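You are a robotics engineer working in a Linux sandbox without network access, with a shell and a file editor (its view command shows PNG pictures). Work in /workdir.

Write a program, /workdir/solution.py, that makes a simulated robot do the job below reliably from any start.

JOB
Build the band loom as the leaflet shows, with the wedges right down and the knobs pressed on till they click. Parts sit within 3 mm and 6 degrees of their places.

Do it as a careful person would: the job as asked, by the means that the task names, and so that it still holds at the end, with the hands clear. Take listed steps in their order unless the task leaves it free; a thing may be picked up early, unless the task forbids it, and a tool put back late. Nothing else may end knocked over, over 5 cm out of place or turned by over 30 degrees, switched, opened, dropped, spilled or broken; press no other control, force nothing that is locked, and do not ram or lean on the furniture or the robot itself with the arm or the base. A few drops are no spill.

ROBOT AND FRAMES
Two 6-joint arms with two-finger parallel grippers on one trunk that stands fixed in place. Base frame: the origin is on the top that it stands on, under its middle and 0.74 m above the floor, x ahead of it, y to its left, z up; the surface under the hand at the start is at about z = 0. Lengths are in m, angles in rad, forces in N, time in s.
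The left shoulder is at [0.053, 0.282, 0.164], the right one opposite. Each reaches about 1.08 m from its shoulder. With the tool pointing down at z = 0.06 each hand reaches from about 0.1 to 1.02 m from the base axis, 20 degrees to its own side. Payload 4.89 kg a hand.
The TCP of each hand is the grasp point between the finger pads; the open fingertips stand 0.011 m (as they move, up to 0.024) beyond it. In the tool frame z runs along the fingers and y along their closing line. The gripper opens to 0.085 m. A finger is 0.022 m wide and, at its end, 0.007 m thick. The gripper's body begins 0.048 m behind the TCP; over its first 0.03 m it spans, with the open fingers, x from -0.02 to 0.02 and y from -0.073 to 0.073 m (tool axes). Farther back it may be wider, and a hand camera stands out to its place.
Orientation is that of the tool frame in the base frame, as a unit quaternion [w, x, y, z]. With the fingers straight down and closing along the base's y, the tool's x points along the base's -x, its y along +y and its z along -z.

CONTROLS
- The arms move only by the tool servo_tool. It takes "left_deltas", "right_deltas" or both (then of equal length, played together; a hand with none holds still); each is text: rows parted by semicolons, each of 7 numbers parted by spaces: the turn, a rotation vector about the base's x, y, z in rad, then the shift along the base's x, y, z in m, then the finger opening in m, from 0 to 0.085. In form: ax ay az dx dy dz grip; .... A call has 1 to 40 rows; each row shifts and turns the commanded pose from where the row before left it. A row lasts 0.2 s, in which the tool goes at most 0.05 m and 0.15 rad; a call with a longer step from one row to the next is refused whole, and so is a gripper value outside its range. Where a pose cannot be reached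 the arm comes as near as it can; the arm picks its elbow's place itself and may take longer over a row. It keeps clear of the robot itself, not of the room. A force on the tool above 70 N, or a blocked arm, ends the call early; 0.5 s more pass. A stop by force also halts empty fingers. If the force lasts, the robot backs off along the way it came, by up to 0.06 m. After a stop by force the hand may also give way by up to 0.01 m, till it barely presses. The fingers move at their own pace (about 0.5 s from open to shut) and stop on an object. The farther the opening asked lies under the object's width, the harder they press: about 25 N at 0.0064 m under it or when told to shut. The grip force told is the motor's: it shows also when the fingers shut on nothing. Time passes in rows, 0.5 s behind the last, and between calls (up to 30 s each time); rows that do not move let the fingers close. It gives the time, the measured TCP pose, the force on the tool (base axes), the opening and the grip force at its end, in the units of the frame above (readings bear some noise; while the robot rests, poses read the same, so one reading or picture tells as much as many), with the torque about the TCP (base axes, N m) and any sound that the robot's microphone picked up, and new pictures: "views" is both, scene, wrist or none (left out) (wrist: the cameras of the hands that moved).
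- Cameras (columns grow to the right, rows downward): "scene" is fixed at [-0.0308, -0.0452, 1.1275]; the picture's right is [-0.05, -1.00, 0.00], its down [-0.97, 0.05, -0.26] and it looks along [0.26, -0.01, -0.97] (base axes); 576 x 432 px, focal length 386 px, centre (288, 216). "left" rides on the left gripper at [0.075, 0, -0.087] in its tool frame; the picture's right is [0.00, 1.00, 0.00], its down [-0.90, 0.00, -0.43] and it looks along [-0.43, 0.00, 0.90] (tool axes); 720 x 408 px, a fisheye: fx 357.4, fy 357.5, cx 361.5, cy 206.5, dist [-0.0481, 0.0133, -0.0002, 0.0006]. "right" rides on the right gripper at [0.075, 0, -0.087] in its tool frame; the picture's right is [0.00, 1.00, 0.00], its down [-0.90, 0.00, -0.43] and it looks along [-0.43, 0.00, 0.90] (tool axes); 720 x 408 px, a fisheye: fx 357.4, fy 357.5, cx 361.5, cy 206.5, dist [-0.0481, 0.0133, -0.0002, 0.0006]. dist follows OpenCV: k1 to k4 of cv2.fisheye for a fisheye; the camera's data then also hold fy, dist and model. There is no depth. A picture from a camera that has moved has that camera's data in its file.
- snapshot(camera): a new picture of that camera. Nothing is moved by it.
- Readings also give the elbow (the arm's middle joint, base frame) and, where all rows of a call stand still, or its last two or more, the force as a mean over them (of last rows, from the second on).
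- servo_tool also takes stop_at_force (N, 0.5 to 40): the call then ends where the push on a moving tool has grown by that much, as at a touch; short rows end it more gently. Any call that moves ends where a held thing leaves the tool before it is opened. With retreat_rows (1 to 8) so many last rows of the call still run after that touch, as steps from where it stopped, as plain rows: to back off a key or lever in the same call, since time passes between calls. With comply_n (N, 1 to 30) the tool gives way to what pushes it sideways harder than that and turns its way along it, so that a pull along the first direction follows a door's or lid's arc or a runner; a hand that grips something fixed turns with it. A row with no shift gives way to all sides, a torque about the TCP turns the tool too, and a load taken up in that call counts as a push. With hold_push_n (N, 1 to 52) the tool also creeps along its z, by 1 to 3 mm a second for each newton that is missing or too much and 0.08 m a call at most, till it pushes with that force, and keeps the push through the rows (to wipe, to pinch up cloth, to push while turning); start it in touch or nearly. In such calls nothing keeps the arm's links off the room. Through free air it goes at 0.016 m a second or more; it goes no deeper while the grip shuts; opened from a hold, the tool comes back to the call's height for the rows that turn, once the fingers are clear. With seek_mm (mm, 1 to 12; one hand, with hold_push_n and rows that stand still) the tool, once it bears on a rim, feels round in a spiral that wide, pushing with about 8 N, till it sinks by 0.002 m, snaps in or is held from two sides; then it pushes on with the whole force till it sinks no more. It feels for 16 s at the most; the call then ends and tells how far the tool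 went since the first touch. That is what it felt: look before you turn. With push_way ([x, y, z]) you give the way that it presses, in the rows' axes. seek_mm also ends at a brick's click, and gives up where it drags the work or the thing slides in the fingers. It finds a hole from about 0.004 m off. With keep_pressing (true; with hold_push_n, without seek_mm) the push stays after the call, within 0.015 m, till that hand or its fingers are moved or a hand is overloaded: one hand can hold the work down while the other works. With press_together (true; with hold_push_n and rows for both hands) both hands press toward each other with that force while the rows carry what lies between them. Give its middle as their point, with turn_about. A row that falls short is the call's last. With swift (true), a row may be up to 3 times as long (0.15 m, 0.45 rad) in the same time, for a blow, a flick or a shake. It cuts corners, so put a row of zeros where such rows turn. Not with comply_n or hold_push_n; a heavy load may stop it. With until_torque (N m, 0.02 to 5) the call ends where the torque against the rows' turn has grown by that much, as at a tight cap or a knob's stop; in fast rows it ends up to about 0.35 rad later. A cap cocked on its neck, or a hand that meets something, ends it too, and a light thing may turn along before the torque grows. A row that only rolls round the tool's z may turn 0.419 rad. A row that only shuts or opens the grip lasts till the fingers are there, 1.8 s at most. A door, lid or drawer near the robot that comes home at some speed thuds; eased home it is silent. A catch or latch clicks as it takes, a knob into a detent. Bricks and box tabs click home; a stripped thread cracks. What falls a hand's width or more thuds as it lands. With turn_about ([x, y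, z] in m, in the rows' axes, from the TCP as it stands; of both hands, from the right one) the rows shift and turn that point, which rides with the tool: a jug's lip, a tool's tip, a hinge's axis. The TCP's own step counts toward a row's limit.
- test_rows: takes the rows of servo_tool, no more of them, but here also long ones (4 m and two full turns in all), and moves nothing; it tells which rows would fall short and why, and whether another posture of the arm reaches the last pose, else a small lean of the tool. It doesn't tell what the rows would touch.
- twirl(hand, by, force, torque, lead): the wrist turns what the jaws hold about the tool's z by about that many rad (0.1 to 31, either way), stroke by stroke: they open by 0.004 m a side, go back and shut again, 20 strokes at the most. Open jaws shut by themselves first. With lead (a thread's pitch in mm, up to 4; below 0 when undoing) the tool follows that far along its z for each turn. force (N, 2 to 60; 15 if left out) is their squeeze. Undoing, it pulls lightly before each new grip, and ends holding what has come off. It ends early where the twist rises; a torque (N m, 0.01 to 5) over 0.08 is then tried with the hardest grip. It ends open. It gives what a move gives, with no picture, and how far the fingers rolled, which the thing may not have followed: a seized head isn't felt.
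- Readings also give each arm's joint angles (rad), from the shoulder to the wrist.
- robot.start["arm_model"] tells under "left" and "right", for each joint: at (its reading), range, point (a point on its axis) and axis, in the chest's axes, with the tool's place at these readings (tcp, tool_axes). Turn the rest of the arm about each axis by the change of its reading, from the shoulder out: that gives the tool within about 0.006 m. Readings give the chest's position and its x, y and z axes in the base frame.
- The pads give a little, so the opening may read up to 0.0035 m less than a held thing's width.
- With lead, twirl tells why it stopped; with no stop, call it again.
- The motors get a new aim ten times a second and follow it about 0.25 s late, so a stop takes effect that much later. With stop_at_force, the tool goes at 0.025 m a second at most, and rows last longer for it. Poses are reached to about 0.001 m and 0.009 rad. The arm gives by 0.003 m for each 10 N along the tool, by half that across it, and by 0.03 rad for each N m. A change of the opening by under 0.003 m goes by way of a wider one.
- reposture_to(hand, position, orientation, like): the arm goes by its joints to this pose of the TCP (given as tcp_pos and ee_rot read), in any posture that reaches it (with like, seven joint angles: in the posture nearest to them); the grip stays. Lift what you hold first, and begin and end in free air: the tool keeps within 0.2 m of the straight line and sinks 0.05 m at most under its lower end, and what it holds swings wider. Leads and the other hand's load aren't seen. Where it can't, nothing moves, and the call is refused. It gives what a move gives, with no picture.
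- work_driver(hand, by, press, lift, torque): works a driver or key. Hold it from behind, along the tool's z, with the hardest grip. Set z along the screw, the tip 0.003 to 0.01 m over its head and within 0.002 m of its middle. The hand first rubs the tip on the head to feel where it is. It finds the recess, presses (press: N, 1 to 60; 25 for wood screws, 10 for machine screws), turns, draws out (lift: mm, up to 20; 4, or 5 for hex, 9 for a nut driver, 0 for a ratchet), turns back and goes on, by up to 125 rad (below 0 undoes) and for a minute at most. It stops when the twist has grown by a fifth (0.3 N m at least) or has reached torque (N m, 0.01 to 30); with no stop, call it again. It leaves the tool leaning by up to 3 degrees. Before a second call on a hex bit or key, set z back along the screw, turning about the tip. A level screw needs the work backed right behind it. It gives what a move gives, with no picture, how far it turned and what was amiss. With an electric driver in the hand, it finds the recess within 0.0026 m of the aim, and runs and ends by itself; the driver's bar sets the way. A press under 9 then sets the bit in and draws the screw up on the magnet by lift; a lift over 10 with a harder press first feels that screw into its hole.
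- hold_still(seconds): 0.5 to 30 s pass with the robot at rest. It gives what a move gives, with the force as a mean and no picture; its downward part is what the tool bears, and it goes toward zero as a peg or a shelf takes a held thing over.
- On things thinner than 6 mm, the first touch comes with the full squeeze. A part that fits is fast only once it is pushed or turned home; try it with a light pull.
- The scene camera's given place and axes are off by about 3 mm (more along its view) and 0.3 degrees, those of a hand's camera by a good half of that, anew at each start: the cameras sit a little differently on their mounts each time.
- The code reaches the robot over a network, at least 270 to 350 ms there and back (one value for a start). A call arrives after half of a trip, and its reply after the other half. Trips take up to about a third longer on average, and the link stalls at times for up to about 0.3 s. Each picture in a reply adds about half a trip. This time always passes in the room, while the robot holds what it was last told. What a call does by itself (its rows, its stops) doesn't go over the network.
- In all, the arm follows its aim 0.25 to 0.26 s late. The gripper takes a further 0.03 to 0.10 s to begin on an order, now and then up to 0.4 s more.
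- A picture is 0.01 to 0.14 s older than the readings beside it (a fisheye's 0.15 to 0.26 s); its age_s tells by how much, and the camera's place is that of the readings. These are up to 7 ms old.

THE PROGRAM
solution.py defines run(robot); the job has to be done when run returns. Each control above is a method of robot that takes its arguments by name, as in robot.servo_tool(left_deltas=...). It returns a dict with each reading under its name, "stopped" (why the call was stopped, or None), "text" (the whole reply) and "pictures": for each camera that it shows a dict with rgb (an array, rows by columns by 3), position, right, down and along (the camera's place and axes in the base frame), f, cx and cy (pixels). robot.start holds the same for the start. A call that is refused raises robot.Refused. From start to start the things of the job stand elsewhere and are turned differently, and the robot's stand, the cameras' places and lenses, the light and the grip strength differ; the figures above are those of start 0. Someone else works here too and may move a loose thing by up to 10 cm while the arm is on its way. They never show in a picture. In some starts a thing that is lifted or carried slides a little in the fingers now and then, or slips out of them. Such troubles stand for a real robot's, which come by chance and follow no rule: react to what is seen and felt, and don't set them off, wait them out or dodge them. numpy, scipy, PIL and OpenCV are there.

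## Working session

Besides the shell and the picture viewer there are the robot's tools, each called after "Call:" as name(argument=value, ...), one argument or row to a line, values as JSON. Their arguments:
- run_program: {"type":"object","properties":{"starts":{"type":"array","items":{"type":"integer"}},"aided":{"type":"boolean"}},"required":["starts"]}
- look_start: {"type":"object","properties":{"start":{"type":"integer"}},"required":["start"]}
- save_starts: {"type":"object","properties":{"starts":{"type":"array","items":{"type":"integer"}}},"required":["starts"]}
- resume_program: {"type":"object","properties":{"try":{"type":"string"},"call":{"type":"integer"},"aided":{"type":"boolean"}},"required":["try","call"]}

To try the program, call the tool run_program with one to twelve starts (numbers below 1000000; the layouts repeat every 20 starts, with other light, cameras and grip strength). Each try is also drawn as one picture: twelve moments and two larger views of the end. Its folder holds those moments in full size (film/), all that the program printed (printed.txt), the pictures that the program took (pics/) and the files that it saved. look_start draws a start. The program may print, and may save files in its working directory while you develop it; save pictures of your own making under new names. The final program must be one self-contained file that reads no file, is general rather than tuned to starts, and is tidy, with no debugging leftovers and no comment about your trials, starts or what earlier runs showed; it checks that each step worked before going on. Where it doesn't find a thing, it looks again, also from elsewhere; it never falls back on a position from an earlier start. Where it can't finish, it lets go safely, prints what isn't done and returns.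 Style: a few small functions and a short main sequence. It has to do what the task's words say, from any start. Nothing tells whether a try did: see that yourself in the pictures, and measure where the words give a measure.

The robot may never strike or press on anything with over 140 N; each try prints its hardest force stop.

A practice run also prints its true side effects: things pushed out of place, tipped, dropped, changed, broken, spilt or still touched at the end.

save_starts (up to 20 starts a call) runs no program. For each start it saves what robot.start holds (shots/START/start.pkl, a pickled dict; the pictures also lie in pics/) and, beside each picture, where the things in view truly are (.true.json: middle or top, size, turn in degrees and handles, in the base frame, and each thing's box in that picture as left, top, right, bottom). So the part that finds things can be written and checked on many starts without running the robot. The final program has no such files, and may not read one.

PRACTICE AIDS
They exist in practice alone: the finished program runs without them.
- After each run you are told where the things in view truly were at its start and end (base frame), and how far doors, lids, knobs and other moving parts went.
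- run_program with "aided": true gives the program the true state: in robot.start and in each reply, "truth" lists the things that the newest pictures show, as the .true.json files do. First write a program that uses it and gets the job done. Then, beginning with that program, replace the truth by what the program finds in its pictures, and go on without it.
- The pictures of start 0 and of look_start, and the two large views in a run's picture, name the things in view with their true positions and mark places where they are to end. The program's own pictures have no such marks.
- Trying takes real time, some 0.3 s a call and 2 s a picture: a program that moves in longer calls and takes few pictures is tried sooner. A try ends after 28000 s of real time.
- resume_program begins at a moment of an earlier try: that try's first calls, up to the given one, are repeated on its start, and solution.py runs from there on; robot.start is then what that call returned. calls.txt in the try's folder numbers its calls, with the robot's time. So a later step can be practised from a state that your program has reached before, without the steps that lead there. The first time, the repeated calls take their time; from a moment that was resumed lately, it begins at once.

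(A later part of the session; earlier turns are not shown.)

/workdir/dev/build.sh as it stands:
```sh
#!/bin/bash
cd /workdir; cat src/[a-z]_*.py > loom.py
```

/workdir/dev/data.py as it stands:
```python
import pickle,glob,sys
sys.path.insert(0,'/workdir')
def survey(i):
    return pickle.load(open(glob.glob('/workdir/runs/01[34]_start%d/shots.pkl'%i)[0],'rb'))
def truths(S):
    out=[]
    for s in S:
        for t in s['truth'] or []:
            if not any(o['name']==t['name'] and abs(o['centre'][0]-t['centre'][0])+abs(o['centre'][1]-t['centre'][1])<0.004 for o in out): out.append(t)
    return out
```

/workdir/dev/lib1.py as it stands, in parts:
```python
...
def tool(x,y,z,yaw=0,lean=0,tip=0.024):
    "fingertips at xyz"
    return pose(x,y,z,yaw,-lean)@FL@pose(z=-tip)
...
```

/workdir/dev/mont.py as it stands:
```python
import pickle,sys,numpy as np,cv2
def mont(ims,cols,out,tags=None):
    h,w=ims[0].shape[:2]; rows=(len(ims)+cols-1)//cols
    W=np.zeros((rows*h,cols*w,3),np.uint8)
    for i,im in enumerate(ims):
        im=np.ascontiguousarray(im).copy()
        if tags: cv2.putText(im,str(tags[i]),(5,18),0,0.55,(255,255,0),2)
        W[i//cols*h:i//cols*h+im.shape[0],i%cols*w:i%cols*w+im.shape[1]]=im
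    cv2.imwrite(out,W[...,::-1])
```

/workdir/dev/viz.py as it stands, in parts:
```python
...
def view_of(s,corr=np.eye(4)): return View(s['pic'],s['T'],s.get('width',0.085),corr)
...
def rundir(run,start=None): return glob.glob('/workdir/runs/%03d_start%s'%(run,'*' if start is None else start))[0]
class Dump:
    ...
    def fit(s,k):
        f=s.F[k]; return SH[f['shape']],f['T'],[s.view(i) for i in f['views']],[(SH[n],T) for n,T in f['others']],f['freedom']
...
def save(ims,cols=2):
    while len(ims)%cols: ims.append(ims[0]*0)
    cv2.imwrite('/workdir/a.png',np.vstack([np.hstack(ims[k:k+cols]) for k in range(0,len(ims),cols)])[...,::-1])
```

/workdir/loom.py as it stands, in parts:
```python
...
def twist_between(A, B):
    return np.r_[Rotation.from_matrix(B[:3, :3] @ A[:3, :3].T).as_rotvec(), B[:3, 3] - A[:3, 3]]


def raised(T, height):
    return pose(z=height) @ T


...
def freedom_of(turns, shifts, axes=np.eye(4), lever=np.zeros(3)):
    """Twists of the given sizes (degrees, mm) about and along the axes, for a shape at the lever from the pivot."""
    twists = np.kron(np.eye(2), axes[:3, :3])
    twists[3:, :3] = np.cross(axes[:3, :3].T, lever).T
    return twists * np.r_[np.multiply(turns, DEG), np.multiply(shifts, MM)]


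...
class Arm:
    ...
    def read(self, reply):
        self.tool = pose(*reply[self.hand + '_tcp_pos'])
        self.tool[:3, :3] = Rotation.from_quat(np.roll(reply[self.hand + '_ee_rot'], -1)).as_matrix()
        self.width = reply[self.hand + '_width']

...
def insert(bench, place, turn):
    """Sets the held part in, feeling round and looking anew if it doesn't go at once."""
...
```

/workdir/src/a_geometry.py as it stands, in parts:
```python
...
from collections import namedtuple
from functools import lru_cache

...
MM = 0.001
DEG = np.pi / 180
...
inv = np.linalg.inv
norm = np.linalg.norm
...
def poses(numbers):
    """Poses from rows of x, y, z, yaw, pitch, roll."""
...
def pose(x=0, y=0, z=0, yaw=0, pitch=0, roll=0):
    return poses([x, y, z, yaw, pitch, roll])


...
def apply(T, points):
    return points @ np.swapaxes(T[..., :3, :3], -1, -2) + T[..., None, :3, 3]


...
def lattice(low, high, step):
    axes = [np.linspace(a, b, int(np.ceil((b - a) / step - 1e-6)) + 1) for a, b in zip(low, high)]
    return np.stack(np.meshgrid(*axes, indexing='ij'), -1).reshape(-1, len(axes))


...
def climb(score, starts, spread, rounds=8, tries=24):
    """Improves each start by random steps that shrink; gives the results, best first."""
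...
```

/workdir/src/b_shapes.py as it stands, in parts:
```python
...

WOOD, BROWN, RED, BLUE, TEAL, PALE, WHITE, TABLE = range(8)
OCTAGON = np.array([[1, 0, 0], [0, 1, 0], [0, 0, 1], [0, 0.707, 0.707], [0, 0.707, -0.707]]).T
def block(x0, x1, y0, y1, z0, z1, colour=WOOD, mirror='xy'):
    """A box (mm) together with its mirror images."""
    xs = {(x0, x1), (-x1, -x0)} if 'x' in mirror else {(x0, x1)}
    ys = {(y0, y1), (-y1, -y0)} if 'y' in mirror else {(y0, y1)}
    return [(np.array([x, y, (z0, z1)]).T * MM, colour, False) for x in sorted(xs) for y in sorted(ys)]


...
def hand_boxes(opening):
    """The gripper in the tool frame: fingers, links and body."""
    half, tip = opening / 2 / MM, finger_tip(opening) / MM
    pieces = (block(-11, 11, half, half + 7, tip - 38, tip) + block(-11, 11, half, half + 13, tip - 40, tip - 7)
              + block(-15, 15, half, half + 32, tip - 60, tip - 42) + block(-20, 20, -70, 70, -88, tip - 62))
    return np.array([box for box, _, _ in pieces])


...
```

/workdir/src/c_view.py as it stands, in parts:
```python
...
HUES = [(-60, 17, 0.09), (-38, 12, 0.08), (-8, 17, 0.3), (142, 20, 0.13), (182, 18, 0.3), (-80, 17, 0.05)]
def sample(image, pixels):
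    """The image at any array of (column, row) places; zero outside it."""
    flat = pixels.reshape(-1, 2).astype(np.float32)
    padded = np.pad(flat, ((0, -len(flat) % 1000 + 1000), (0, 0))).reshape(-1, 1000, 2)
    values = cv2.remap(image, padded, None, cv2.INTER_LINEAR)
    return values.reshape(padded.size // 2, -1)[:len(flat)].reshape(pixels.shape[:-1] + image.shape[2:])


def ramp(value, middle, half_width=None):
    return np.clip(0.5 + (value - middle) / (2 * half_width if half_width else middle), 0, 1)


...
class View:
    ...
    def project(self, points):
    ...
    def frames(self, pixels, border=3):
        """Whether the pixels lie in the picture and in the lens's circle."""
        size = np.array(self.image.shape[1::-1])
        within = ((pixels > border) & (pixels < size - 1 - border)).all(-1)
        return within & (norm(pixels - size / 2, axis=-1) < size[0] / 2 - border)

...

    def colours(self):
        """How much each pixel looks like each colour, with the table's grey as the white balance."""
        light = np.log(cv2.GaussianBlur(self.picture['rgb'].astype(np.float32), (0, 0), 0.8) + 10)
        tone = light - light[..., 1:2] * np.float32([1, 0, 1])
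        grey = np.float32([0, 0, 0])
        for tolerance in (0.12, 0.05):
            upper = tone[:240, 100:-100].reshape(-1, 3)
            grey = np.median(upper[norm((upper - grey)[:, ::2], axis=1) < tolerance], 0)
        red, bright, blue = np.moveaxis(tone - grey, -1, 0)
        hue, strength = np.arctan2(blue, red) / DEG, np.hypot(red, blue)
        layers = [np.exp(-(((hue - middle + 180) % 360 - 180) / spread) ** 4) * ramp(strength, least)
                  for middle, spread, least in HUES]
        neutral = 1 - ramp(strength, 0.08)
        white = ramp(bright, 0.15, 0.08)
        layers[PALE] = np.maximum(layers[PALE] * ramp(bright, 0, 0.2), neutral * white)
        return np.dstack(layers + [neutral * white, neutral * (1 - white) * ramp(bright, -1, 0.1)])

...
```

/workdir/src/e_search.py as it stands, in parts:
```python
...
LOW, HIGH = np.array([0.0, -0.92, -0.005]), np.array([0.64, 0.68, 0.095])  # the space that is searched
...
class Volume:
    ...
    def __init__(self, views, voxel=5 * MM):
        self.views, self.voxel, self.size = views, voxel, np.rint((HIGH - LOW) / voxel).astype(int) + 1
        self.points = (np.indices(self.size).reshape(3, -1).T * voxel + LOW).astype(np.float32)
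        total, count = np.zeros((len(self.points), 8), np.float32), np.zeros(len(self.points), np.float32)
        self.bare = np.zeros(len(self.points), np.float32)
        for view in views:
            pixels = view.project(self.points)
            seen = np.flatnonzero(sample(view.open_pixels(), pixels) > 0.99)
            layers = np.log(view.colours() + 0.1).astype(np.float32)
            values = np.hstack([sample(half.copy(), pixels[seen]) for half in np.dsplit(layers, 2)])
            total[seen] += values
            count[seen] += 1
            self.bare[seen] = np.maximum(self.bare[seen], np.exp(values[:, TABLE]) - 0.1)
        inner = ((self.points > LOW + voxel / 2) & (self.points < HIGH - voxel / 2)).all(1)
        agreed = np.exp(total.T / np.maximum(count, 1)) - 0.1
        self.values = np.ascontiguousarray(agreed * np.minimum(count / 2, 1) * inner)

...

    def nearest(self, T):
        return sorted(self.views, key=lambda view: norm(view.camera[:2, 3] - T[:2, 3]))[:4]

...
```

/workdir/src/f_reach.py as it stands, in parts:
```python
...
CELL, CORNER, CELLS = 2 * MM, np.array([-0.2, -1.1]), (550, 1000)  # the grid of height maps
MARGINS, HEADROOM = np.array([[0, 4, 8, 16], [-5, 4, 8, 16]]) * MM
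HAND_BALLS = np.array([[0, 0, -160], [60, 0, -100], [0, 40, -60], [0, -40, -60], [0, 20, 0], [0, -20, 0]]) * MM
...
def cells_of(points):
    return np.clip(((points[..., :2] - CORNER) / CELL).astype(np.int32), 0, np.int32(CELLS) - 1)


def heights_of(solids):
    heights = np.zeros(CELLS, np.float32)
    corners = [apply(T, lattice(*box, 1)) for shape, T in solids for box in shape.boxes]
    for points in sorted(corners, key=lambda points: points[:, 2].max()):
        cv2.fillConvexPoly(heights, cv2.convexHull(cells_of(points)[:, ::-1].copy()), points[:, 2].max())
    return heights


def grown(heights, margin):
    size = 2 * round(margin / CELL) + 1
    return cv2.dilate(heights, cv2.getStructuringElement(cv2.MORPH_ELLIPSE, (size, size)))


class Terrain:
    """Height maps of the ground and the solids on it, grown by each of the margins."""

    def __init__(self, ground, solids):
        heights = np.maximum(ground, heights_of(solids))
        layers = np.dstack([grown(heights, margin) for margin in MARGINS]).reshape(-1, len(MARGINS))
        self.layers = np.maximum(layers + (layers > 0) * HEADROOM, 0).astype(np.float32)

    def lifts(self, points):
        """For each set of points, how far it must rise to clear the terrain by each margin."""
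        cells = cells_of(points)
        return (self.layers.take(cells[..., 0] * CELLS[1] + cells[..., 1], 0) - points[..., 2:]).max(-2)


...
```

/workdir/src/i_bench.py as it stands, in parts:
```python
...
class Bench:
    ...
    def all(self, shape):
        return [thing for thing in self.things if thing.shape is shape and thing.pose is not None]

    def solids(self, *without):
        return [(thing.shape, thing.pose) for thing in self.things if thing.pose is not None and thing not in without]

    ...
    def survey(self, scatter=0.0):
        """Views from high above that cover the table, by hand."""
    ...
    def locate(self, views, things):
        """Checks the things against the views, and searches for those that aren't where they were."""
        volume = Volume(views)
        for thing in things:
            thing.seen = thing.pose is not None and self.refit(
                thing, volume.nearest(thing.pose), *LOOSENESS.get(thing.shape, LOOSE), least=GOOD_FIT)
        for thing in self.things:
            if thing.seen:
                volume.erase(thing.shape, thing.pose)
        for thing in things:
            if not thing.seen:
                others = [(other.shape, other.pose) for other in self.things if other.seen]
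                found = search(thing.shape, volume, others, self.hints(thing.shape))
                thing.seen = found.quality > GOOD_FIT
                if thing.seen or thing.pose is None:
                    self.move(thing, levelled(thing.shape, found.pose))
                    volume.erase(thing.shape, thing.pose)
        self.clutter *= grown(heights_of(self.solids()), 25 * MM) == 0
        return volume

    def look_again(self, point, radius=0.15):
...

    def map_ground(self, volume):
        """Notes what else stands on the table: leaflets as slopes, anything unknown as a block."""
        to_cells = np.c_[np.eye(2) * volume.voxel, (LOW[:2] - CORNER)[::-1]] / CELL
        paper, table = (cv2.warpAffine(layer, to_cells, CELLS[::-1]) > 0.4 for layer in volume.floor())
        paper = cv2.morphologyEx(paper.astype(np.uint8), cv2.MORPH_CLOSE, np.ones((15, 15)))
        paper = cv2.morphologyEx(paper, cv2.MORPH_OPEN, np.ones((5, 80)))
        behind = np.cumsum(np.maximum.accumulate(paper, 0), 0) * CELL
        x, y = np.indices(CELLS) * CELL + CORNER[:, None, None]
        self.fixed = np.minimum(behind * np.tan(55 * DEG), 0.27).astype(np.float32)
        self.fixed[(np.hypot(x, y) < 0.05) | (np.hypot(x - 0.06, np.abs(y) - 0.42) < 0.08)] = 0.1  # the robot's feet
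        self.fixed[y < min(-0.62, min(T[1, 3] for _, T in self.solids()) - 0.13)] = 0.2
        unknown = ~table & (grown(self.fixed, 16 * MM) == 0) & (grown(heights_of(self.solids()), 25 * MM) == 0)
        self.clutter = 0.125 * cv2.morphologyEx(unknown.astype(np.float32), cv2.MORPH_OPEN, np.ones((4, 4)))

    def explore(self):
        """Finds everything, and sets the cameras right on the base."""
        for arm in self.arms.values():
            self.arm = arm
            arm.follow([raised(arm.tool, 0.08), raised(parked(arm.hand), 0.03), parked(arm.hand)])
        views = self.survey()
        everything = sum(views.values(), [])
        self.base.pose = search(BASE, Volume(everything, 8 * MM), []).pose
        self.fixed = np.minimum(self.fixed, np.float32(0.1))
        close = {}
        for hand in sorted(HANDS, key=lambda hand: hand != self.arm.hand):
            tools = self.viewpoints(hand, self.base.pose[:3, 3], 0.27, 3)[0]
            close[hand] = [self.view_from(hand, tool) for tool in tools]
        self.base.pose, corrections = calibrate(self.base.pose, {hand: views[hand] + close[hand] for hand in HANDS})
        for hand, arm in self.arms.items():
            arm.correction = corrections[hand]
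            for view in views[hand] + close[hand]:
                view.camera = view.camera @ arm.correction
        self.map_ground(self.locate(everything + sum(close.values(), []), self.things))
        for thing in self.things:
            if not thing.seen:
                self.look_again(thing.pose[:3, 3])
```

View /workdir/a.png

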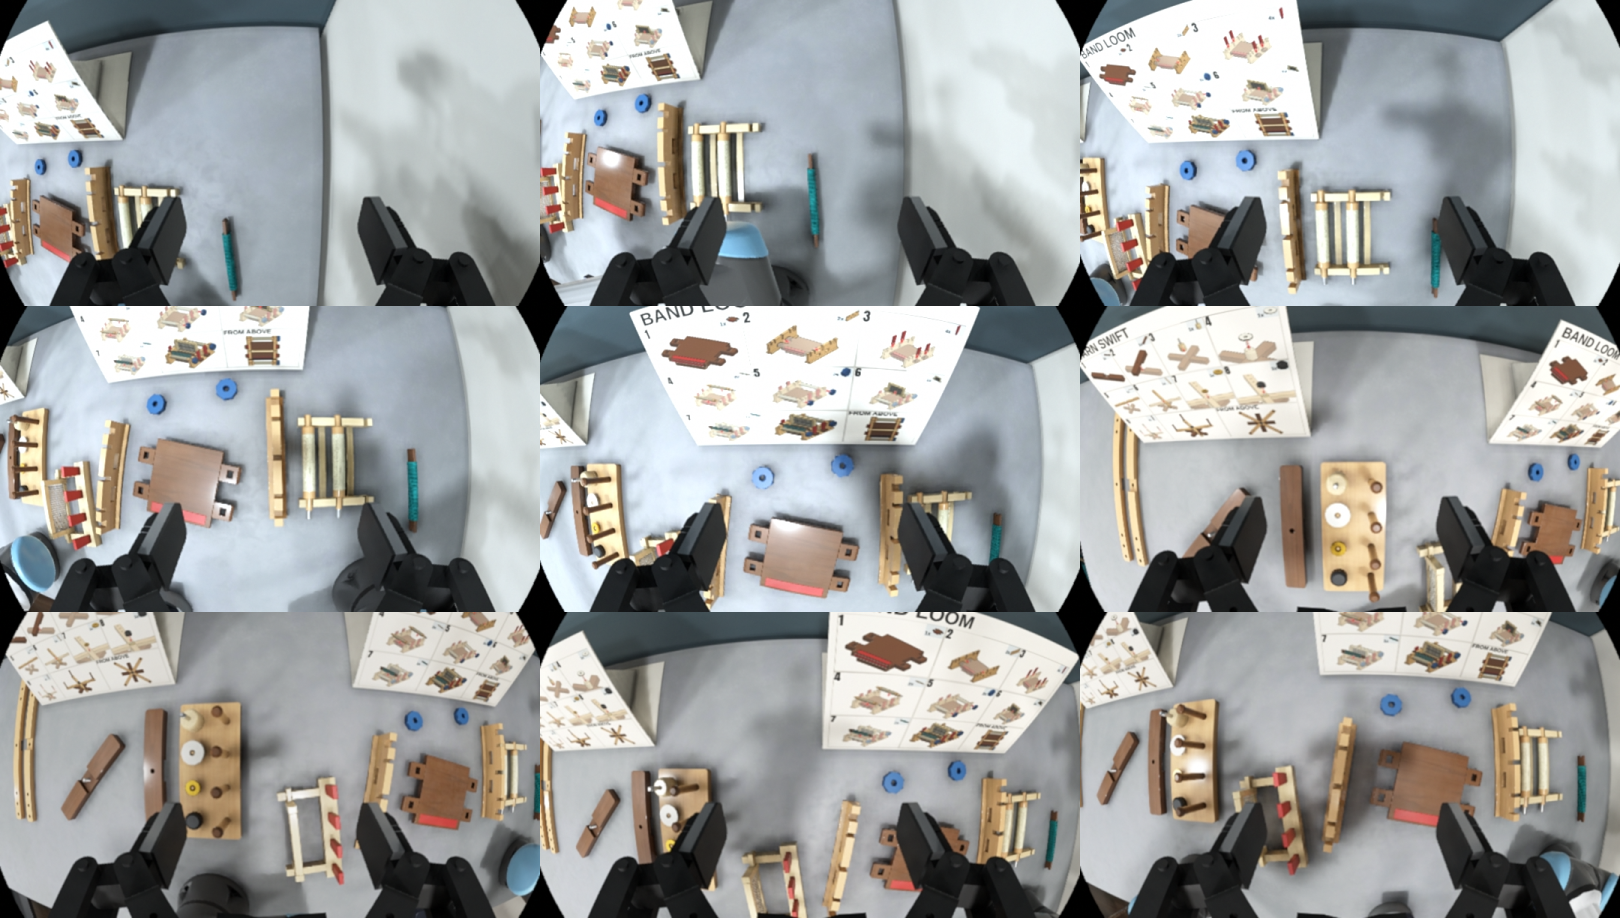

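```bash
cd /workdir && python3 - <<'E'
import re
def sub(f,a,b,n=1):
    s=open(f).read(); assert s.count(a)>=1,(f,a); open(f,'w').write(s.replace(a,b,n))
sub('src/b_shapes.py',"WOOD, BROWN, RED, BLUE, TEAL, PALE, WHITE, TABLE = range(8)","WOOD, BROWN, RED, BLUE, TEAL, PALE, TABLE = range(7)")
sub('src/a_geometry.py',"from functools import lru_cache","from functools import cached_property, lru_cache")
s=open('src/c_view.py').read()
i=s.index("    def colours(self):")
s=s[:i]+'''    @cached_property
    def open_pixels(self):
        """1 where the picture shows something other than the fingers."""
        grid = np.dstack(np.meshgrid(*map(np.arange, self.image.shape[1::-1])))
        mask = self.frames(grid).astype(np.float32)
        for box in hand_boxes(self.opening):
            outline = self.project(apply(self.tool, lattice(box[0] - 2 * MM, box[1] + 2 * MM, 10 * MM)))
            cv2.fillConvexPoly(mask, cv2.convexHull(outline.astype(np.int32)), 0)
        return mask

    def shows(self, pixels):
        return sample(self.open_pixels, pixels) > 0.99

    @cached_property
    def colours(self):
        """How much each pixel looks like each colour, with the table's grey as the white balance."""
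        light = np.log(cv2.GaussianBlur(self.picture['rgb'].astype(np.float32), (0, 0), 0.8) + 10)
        tone = light - light[..., 1:2] * np.float32([1, 0, 1])
        pixels = self.project(lattice((0.12, -0.6, 0), (0.46, 0.6, 0), 5 * MM))
        table = sample(tone, pixels[self.shows(pixels)])
        grey = np.float32([0, 0, 0])
        for tolerance in (0.15, 0.1, 0.05):
            grey = np.median(np.vstack([grey, table[norm((table - grey)[:, ::2], axis=1) < tolerance]]), 0)
        red, bright, blue = np.moveaxis(tone - grey, -1, 0)
        hue, strength = np.arctan2(blue, red) / DEG, np.hypot(red, blue)
        layers = [np.exp(-(((hue - middle + 180) % 360 - 180) / spread) ** 4) * ramp(strength, least)
                  for middle, spread, least in HUES]
        neutral = 1 - ramp(strength, 0.08)
        layers[PALE] = np.maximum(layers[PALE] * ramp(bright, 0, 0.2), neutral * ramp(bright, 0.2, 0.08))
        return np.float32(layers + [neutral * ramp(bright, -1, 0.1)])


'''
open('src/c_view.py','w').write(s)
s=open('src/e_search.py').read()
i=s.index("        total, count = np.zeros((len(self.points), 8)"); j=s.index("    def nearest")
s=s[:i]+'''        total, count = np.zeros((TABLE, len(self.points)), np.float32), np.zeros(len(self.points), np.float32)
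        for view in views:
            pixels = view.project(self.points)
            seen = np.flatnonzero(view.shows(pixels))
            total[:, seen] += [sample(np.log(layer + 0.1), pixels[seen]) for layer in view.colours[:TABLE]]
            count[seen] += 1
        inner = ((self.points > LOW + voxel / 2) & (self.points < HIGH - voxel / 2)).all(1)
        self.values = (np.exp(total / np.maximum(count, 1)) - 0.1) * np.minimum(count / 2, 1) * inner

'''+s[j:]
open('src/e_search.py','w').write(s)
s=open('src/f_reach.py').read()
i=s.index("class Terrain:")
s=s[:i]+'''def floor_maps(views):
    """For each cell: whether any view shows the bare table there, and how much lighter it is just behind."""
    bare, rise, count = np.zeros((3, *CELLS), np.float32)
    for view in views:
        pixels = view.project(FLOOR)
        shown, light = view.shows(pixels), sample(view.image[..., 2].copy(), pixels)
        bare = np.maximum(bare, sample(view.colours[TABLE], pixels) * shown)
        both = shown[6:] & shown[:-6]
        rise[3:-3] += np.clip(light[6:] - light[:-6], -0.15, 0.15) * both
        count[3:-3] += both
    return bare > 0.4, rise / np.maximum(count, 2)


def leaflet_heights(rise):
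    """A height map of the two leaflets, which slope up from the longest steps from table to paper."""
    edge = lattice((0, -0.21, 0), (0, 0.21, 0), 10 * MM)
    starts = lattice((0.42, -0.5, 0, -0.3, 0, 0), (0.6, 0.8, 0, 0.3, 0, 0), [5 * MM, 0.05, 1, 0.025, 1, 1])
    heights = np.zeros(CELLS, np.float32)

    def score(numbers):
        return rise[tuple(np.moveaxis(cells_of(apply(poses(numbers), edge)), -1, 0))].mean(1)

    for _ in range(2):
        best = pose(*climb(score, starts[np.argsort(-score(starts))[:5]], np.array([3 * MM, 0.03, 0, 0.015, 0, 0]))[0])
        behind, aside, _ = np.moveaxis(apply(inv(best), FLOOR), -1, 0)
        heights[:] = np.maximum(heights, np.minimum((behind + 5 * MM) * 1.45, 0.27) * (np.abs(aside) < 0.225))
        starts = starts[np.abs(starts[:, 1] - best[1, 3]) > 0.4]
    return heights


'''+s[i:]
s=s.replace("MARGINS, HEADROOM =","FLOOR = np.dstack([*np.indices(CELLS) * CELL + CORNER[:, None, None], np.zeros(CELLS)]).astype(np.float32)\nMARGINS, HEADROOM =")
open('src/f_reach.py','w').write(s)
sub('src/a_geometry.py','''    axes = [np.linspace(a, b, int(np.ceil((b - a) / step - 1e-6)) + 1) for a, b in zip(low, high)]
''','''    counts = np.ceil(np.subtract(high, low) / step - 1e-6).astype(int) + 1
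    axes = [np.linspace(*numbers) for numbers in zip(low, high, counts)]
''')
s=open('src/i_bench.py').read()
i=s.index("    def map_ground"); j=s.index("    def explore")
s=s[:i]+'''    def map_ground(self, views):
        """Notes what else there is: the leaflets, the robot's feet, the wall, and anything unknown as a block."""
        bare, rise = floor_maps(views)
        x, y, _ = np.moveaxis(FLOOR, -1, 0)
        self.fixed = leaflet_heights(rise)
        self.fixed[(np.hypot(x, y) < 0.05) | (np.hypot(x - 0.06, np.abs(y) - 0.42) < 0.08)] = 0.1
        self.fixed[y < min(-0.62, min(T[1, 3] for _, T in self.solids()) - 0.13)] = 0.2
        unknown = ~bare & (grown(self.fixed, 16 * MM) == 0) & (grown(heights_of(self.solids()), 25 * MM) == 0)
        self.clutter = 0.125 * cv2.morphologyEx(unknown.astype(np.float32), cv2.MORPH_OPEN, np.ones((4, 4)))

'''+s[j:]
s=s.replace("        self.map_ground(self.locate(everything + sum(close.values(), []), self.things))\n","        everything += sum(close.values(), [])\n        self.locate(everything, self.things)\n        self.map_ground(everything)\n")
s=s.replace("        self.clutter *= grown(heights_of(self.solids()), 25 * MM) == 0\n        return volume\n","        self.clutter *= grown(heights_of(self.solids()), 25 * MM) == 0\n")
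open('src/i_bench.py','w').write(s)
E
bash dev/build.sh
cat > dev/t_leaf.py <<'E'
import sys; sys.path.insert(0,'dev')
from viz import *
import time
ims=[]
for i in list(range(20))+[-1]:
    if i>=0:
        S=survey(i); V=[view_of(s) for s in S]; tr=truths(S)
    else:
        D=Dump(rundir(19,0)); V=[D.view(k) for k in range(15)]; tr=truths([dict(truth=v.truth) for v in V])
    t=time.time(); bare,rise=floor_maps(V); h=leaflet_heights(rise); t=time.time()-t
    im=np.dstack([np.clip(128+rise*800,0,255)*(0.5+0.5*bare)]*3); im[...,0]=np.where((h>0)&(h<0.03),255,im[...,0]);im[...,1]=np.where((h>0)&(h<0.03),0,im[...,1])
    for o in tr:
        if 'leaf' in o['name'] or 'card' in o['name'] or 'sheet' in o['name']:
            c=cells_of(np.array(o['centre'])); cv2.circle(im,(int(c[1]),int(c[0])),5,(0,255,0),-1)
            if i<2: print(o)
    ims.append(cv2.resize(im[100:450][::-1,::-1].astype(np.uint8),None,fx=0.5,fy=0.5,interpolation=cv2.INTER_AREA))
print(t); save(ims,3)
E
rm -f a.png; OMP_NUM_THREADS=1 python3 dev/t_leaf.py
```

```text
{'name': 'loom leaflet', 'centre': [0.605, 0.064, 0.133], 'size': [0.42, 0.193, 0.265], 'yaw': -89.0, 'tilt': 0, 'foot_top_z': [0.0, 0.265]}
{'name': 'loom leaflet', 'centre': [0.599, -0.07, 0.133], 'size': [0.42, 0.193, 0.265], 'yaw': -90.0, 'tilt': 0, 'foot_top_z': [0.0, 0.265]}
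4.015432357788086
```

View /workdir/a.png

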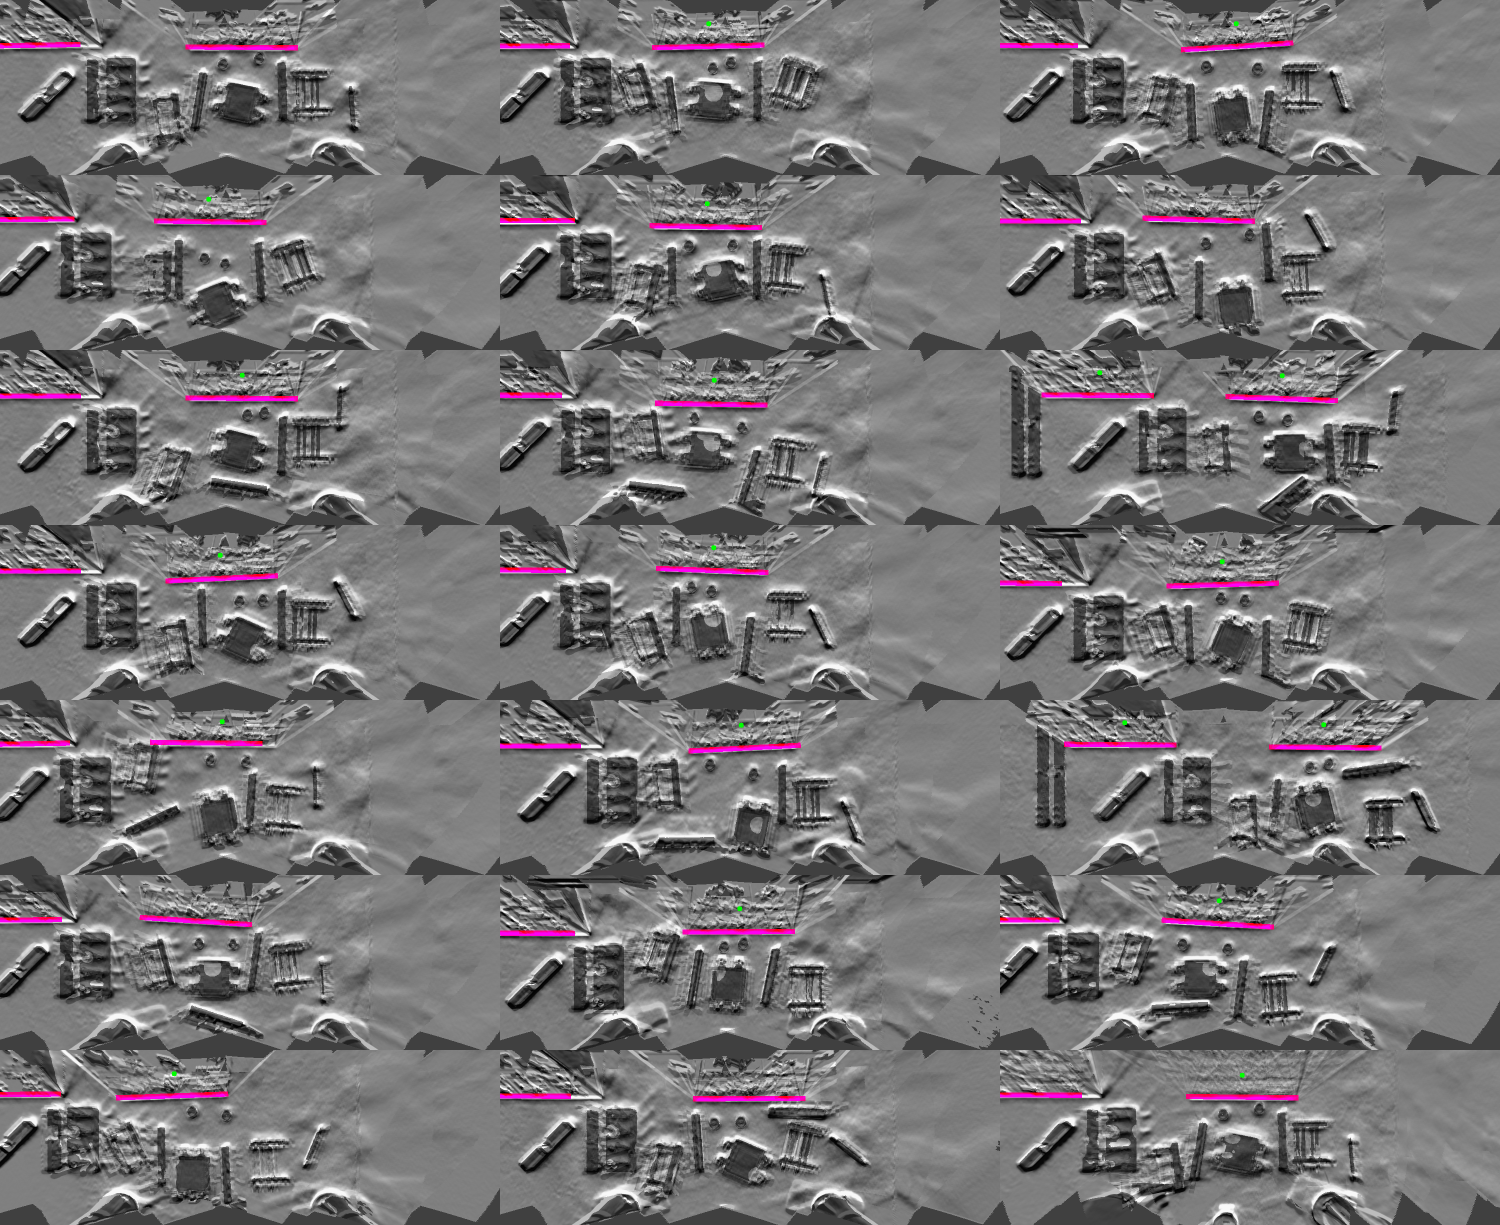

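```bash
cd /workdir && python3 - <<'E'
def sub(f,a,b,n=1):
    s=open(f).read(); assert s.count(a)>=1,(f,a); open(f,'w').write(s.replace(a,b,n))
sub('src/f_reach.py',"(np.abs(aside) < 0.225)","(np.abs(aside) < 0.25)")
sub('src/f_reach.py',"return bare > 0.4, rise / np.maximum(count, 2)","return bare > 0.4, rise / np.maximum(count, 2) * (np.abs(FLOOR[..., 1]) < 0.89)")
E
cat > dev/sub.py <<'E'
def sub(f,a,b,n=1):
    f='/workdir/'+f; s=open(f).read(); assert s.count(a)>=1,(f,a); open(f,'w').write(s.replace(a,b,n))
def between(f,a,b,new):
    f='/workdir/'+f; s=open(f).read(); i=s.index(a); j=s.index(b,i) if b else len(s); open(f,'w').write(s[:i]+new+s[j:])
E
bash dev/build.sh
cat > dev/t_hand.py <<'E'
import sys; sys.path.insert(0,'dev')
from viz import *
D=Dump(rundir(19,0))
for k,f in enumerate(D.F):
    if f['who']!='hand': continue
    sh,T,V,O,fr=D.fit(k); tool=V[0].tool; out=[]
    for slide in (0,3):
        T0=raised(T,slide*MM)
        for sc in ([0.3,0.6,0.3],[0.7,0.3,0.7]),([0.5,3,0.5],[2.5,0.4,2.5]):
            r=fit(sh,T0,V,O,freedom_of(*sc,tool,T[:3,3]-tool[:3,3])); d=twist_between(T,r.pose)
            out.append('q%.2f x%.1f z%.1f p%.1f'%(r.quality,d[3:]@tool[:3,0]*1000,d[3:]@tool[:3,2]*1000,d[:3]@tool[:3,1]/DEG))
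    print(k,f['shape'],r.count,' | '.join(out))
E
OMP_NUM_THREADS=1 python3 dev/t_hand.py; grep -v "fit#" runs/019_start0/log.txt | sed -n 18,130p | cut -c1-110
```

```text
4 side 110 q0.59 x-0.1 z-0.3 p0.0 | q0.61 x-0.4 z-0.3 p-0.0 | q0.47 x-0.1 z-2.2 p-0.2 | q0.61 x-0.2 z-0.9 p-0.2
9 side 113 q0.34 x0.5 z0.3 p-0.0 | q0.42 x-0.4 z1.7 p-0.7 | q0.28 x1.1 z-3.0 p-0.0 | q0.40 x-1.3 z0.5 p-1.7
14 wedge 48 q0.29 x0.0 z0.1 p-0.1 | q0.44 x-0.0 z-0.1 p-0.2 | q0.25 x0.1 z-3.0 p0.1 | q0.49 x0.9 z-2.2 p-0.5
19 wedge 45 q0.45 x0.4 z0.2 p0.1 | q0.55 x-4.1 z1.1 p-3.0 | q0.45 x-0.1 z-3.0 p-0.0 | q0.51 x-1.2 z-0.9 p-1.9
24 wedge 40 q0.35 x-0.2 z-0.1 p-0.0 | q0.40 x-2.4 z0.2 p-1.4 | q0.26 x0.2 z-2.9 p0.0 | q0.40 x0.6 z-1.8 p-0.2
29 wedge 52 q0.38 x0.4 z0.2 p0.1 | q0.42 x-0.8 z0.5 p-0.9 | q0.39 x0.3 z-3.0 p0.1 | q0.44 x2.3 z-1.7 p0.2
34 beam 107 q0.54 x-0.3 z-0.6 p0.4 | q0.58 x-0.2 z-1.2 p0.7 | q0.57 x-0.2 z-2.6 p-0.2 | q0.58 x-0.3 z-2.0 p-0.0
41 beam 99 q0.49 x-0.7 z-0.2 p0.0 | q0.49 x-0.8 z-0.4 p-0.1 | q0.36 x-0.3 z-2.6 p-0.4 | q0.48 x-0.8 z-1.5 p-1.0
48 knob 88 q0.72 x0.5 z0.4 p0.1 | q0.72 x0.4 z0.5 p0.1 | q0.57 x2.1 z-1.9 p0.3 | q0.71 x0.8 z-0.1 p0.2
[36] PICK base left at 290 -61 -1 lean 0 t=125 cpu=47
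[41]     push 40 left -0.3 f -0.9 0.1 -0.3
[42]     grip 0 -> 29.7
[44]     grip 46 -> 45.5
[46] PICK side left at 296 103 -1 lean 0 t=180 cpu=48
[50]     push 40 left -0.6 f -0.6 1.2 0.3
[51]     grip 0 -> 14.0
[52]   insert -72 0 0
[57]     settle 4.2 -0.6 -3.1 0.7 -0.1 0.1
[58]     push 44 left 1.0 f 0.2 0.1 -1.3
[59]     grip 36 -> 36.7
[61]   sits side True 1.1 1.0
[61] PICK side right at 335 -230 -0 lean 0 t=210 cpu=51
[66]     push 40 left 0.8 f -0.1 0.9 0.1
[67]     grip 0 -> 13.8
[68]   insert 72 0 0
[73]     settle -2.9 5.0 -3.6 0.5 -0.2 0.2
[74]     push 44 left 0.8 f -0.3 -1.1 -0.2
[75]     grip 36 -> 36.9
[77]   sits side True 0.7 0.6
[77] PICK wedge left at 308 199 6 lean 0 t=243 cpu=55
[82]     push 40 left 0.6 f -0.3 -0.5 1.0
[83]     grip 0 -> 8.0
[84]   insert -84 34 10
[89]     settle 1.6 -4.1 -4.9 -0.2 0.1 -0.7
[90]     push 26 left 1.6 f -1.1 0.2 2.9
[91]     grip 28 -> 28.0
[93]   sits wedge True 1.5 0.5
[93] PICK wedge left at 259 193 6 lean 0 t=277 cpu=58
[97]     push 40 left 0.4 f -0.7 -0.5 -0.4
[98]     grip 0 -> 8.0
[99]   insert -84 -34 10
[104]     settle 1.2 -7.6 -1.2 1.0 0.0 -0.0
[105]     push 26 left 1.1 f 0.1 0.1 2.4
[106]     grip 28 -> 28.0
[108]   sits wedge True 1.5 1.4
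[108] PICK wedge left at 210 188 6 lean 0 t=309 cpu=60
[112]     push 40 left 0.2 f -0.8 0.5 0.7
[113]     grip 0 -> 7.8
[114]   insert 84 -34 10
[119]     settle -5.6 1.2 -3.6 0.0 -0.2 -0.2
[120]     push 26 left 1.1 f -0.2 -1.5 2.6
[121]     grip 28 -> 28.1
[123]   sits wedge True 0.9 0.6
[123] PICK wedge left at 159 182 6 lean 0 t=339 cpu=62
[127]     push 40 left 0.5 f 0.3 -0.2 -0.6
[128]     grip 0 -> 8.1
[129]   insert 84 34 10
[134]     settle -0.4 6.5 1.4 -0.1 0.0 -0.6
[135]     push 26 left 0.6 f -0.5 0.9 1.3
[136]     grip 28 -> 28.0
[138]   sits wedge True 1.0 0.8
[138] PICK beam right at 326 -288 20 lean 0 t=368 cpu=64
[144]     push 40 left 0.8 f 0.3 -0.3 -0.4
[145]     grip 0 -> 21.5
[146]   insert 0 92 52
[151]     settle 0.3 -2.6 4.6 0.7 -0.1 0.6
[152]       ! stopped in row 14 (right hand): the force on the tool change []
[152]     push 27 left 3.6 f 0.0 0.1 1.3
[153]     grip 36 -> 36.4
[155]   sits beam True 1.6 2.5
[155] PICK beam right at 326 -342 20 lean 0 t=409 cpu=67
[160]     push 40 left 1.0 f -0.3 0.3 -0.7
[161]     grip 0 -> 21.3
[162]   insert 0 -92 52
[167]     settle 6.5 -0.0 5.7 -1.0 0.5 0.2
[168]       ! stopped in row 14 (right hand): the force on the tool change []
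[168]     push 27 left 2.7 f -0.4 -0.7 0.1
[169]     grip 36 -> 36.4
[171]   sits beam True 0.9 2.3
[171] PICK knob right at 463 -138 8 lean 45 t=448 cpu=69
[175]     push 40 left 1.1 f -0.7 0.5 -0.3
[176]     grip 0 -> 39.8
[177]   insert 93 92 52
[182]     settle 0.7 0.4 -5.6 0.0 -0.2 -0.1
[183]     push 21 left 0.5 f 0.1 -0.7 0.5
[184]     grip 51 -> 51.8
[186]   sits knob True 0.6 0.4
[188]     push 50 left 0.5 f -0.2 0.1 -0.6
[189]       ! None ['heard: snap']
[189]     grip 0 -> 30.0
[191]     grip 58 -> 58.2
[192] ASIDE knob
[192] PICK knob right at 441 6 8 lean 44 t=501 cpu=73
[196]     push 40 left 0.7 f 0.6 -0.2 0.5
[197]     grip 0 -> 39.5
[199]       ! stopped in row 3 (right hand): the force on the tool changed []
[199]     push 12 left 10.7 f -0.6 0.2 1.2
[200]     grip 51 -> 50.7
[201] PICK knob right at 503 56 29 lean 0 t=527 cpu=75
[203] RECOVER the knob is not where it was
[204]     grip 51 -> 50.7
[211]   search knob q0.61 n339 at 501 25 8 err 0 -1 -0
[211] ASIDE knob
[211] PICK knob right at 501 25 8 lean 45 t=550 cpu=80
[216]       ! stopped in row 9 (right hand): the force on the tool changed []
[216]     push 40 left 6.2 f 0.4 0.3 0.7
[216] RECOVER the fingers met something on their way to the knob
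[217]     grip 51 -> 50.9
[224] ASIDE knob
[224] PICK knob right at 501 25 8 lean 45 t=590 cpu=84
[229]       ! stopped in row 9 (right hand): the force on the tool changed []
[229]     push 40 left 4.7 f -1.0 -0.2 -0.2
[229] RECOVER the fingers met something on their way to the knob
[230]     grip 51 -> 51.3
[237] ASIDE knob
[237] PICK knob right at 501 25 8 lean 45 t=628 cpu=89
[241]       ! stopped in row 9 (right hand): the force on the tool changed []
[241]     push 40 left 4.3 f -0.3 0.7 0.5
[241] RECOVER the fingers met something on their way to the knob
[242]     grip 51 -> 51.1
[249] ASIDE knob
[249] PICK knob right at 501 25 8 lean 45 t=665 cpu=94
```

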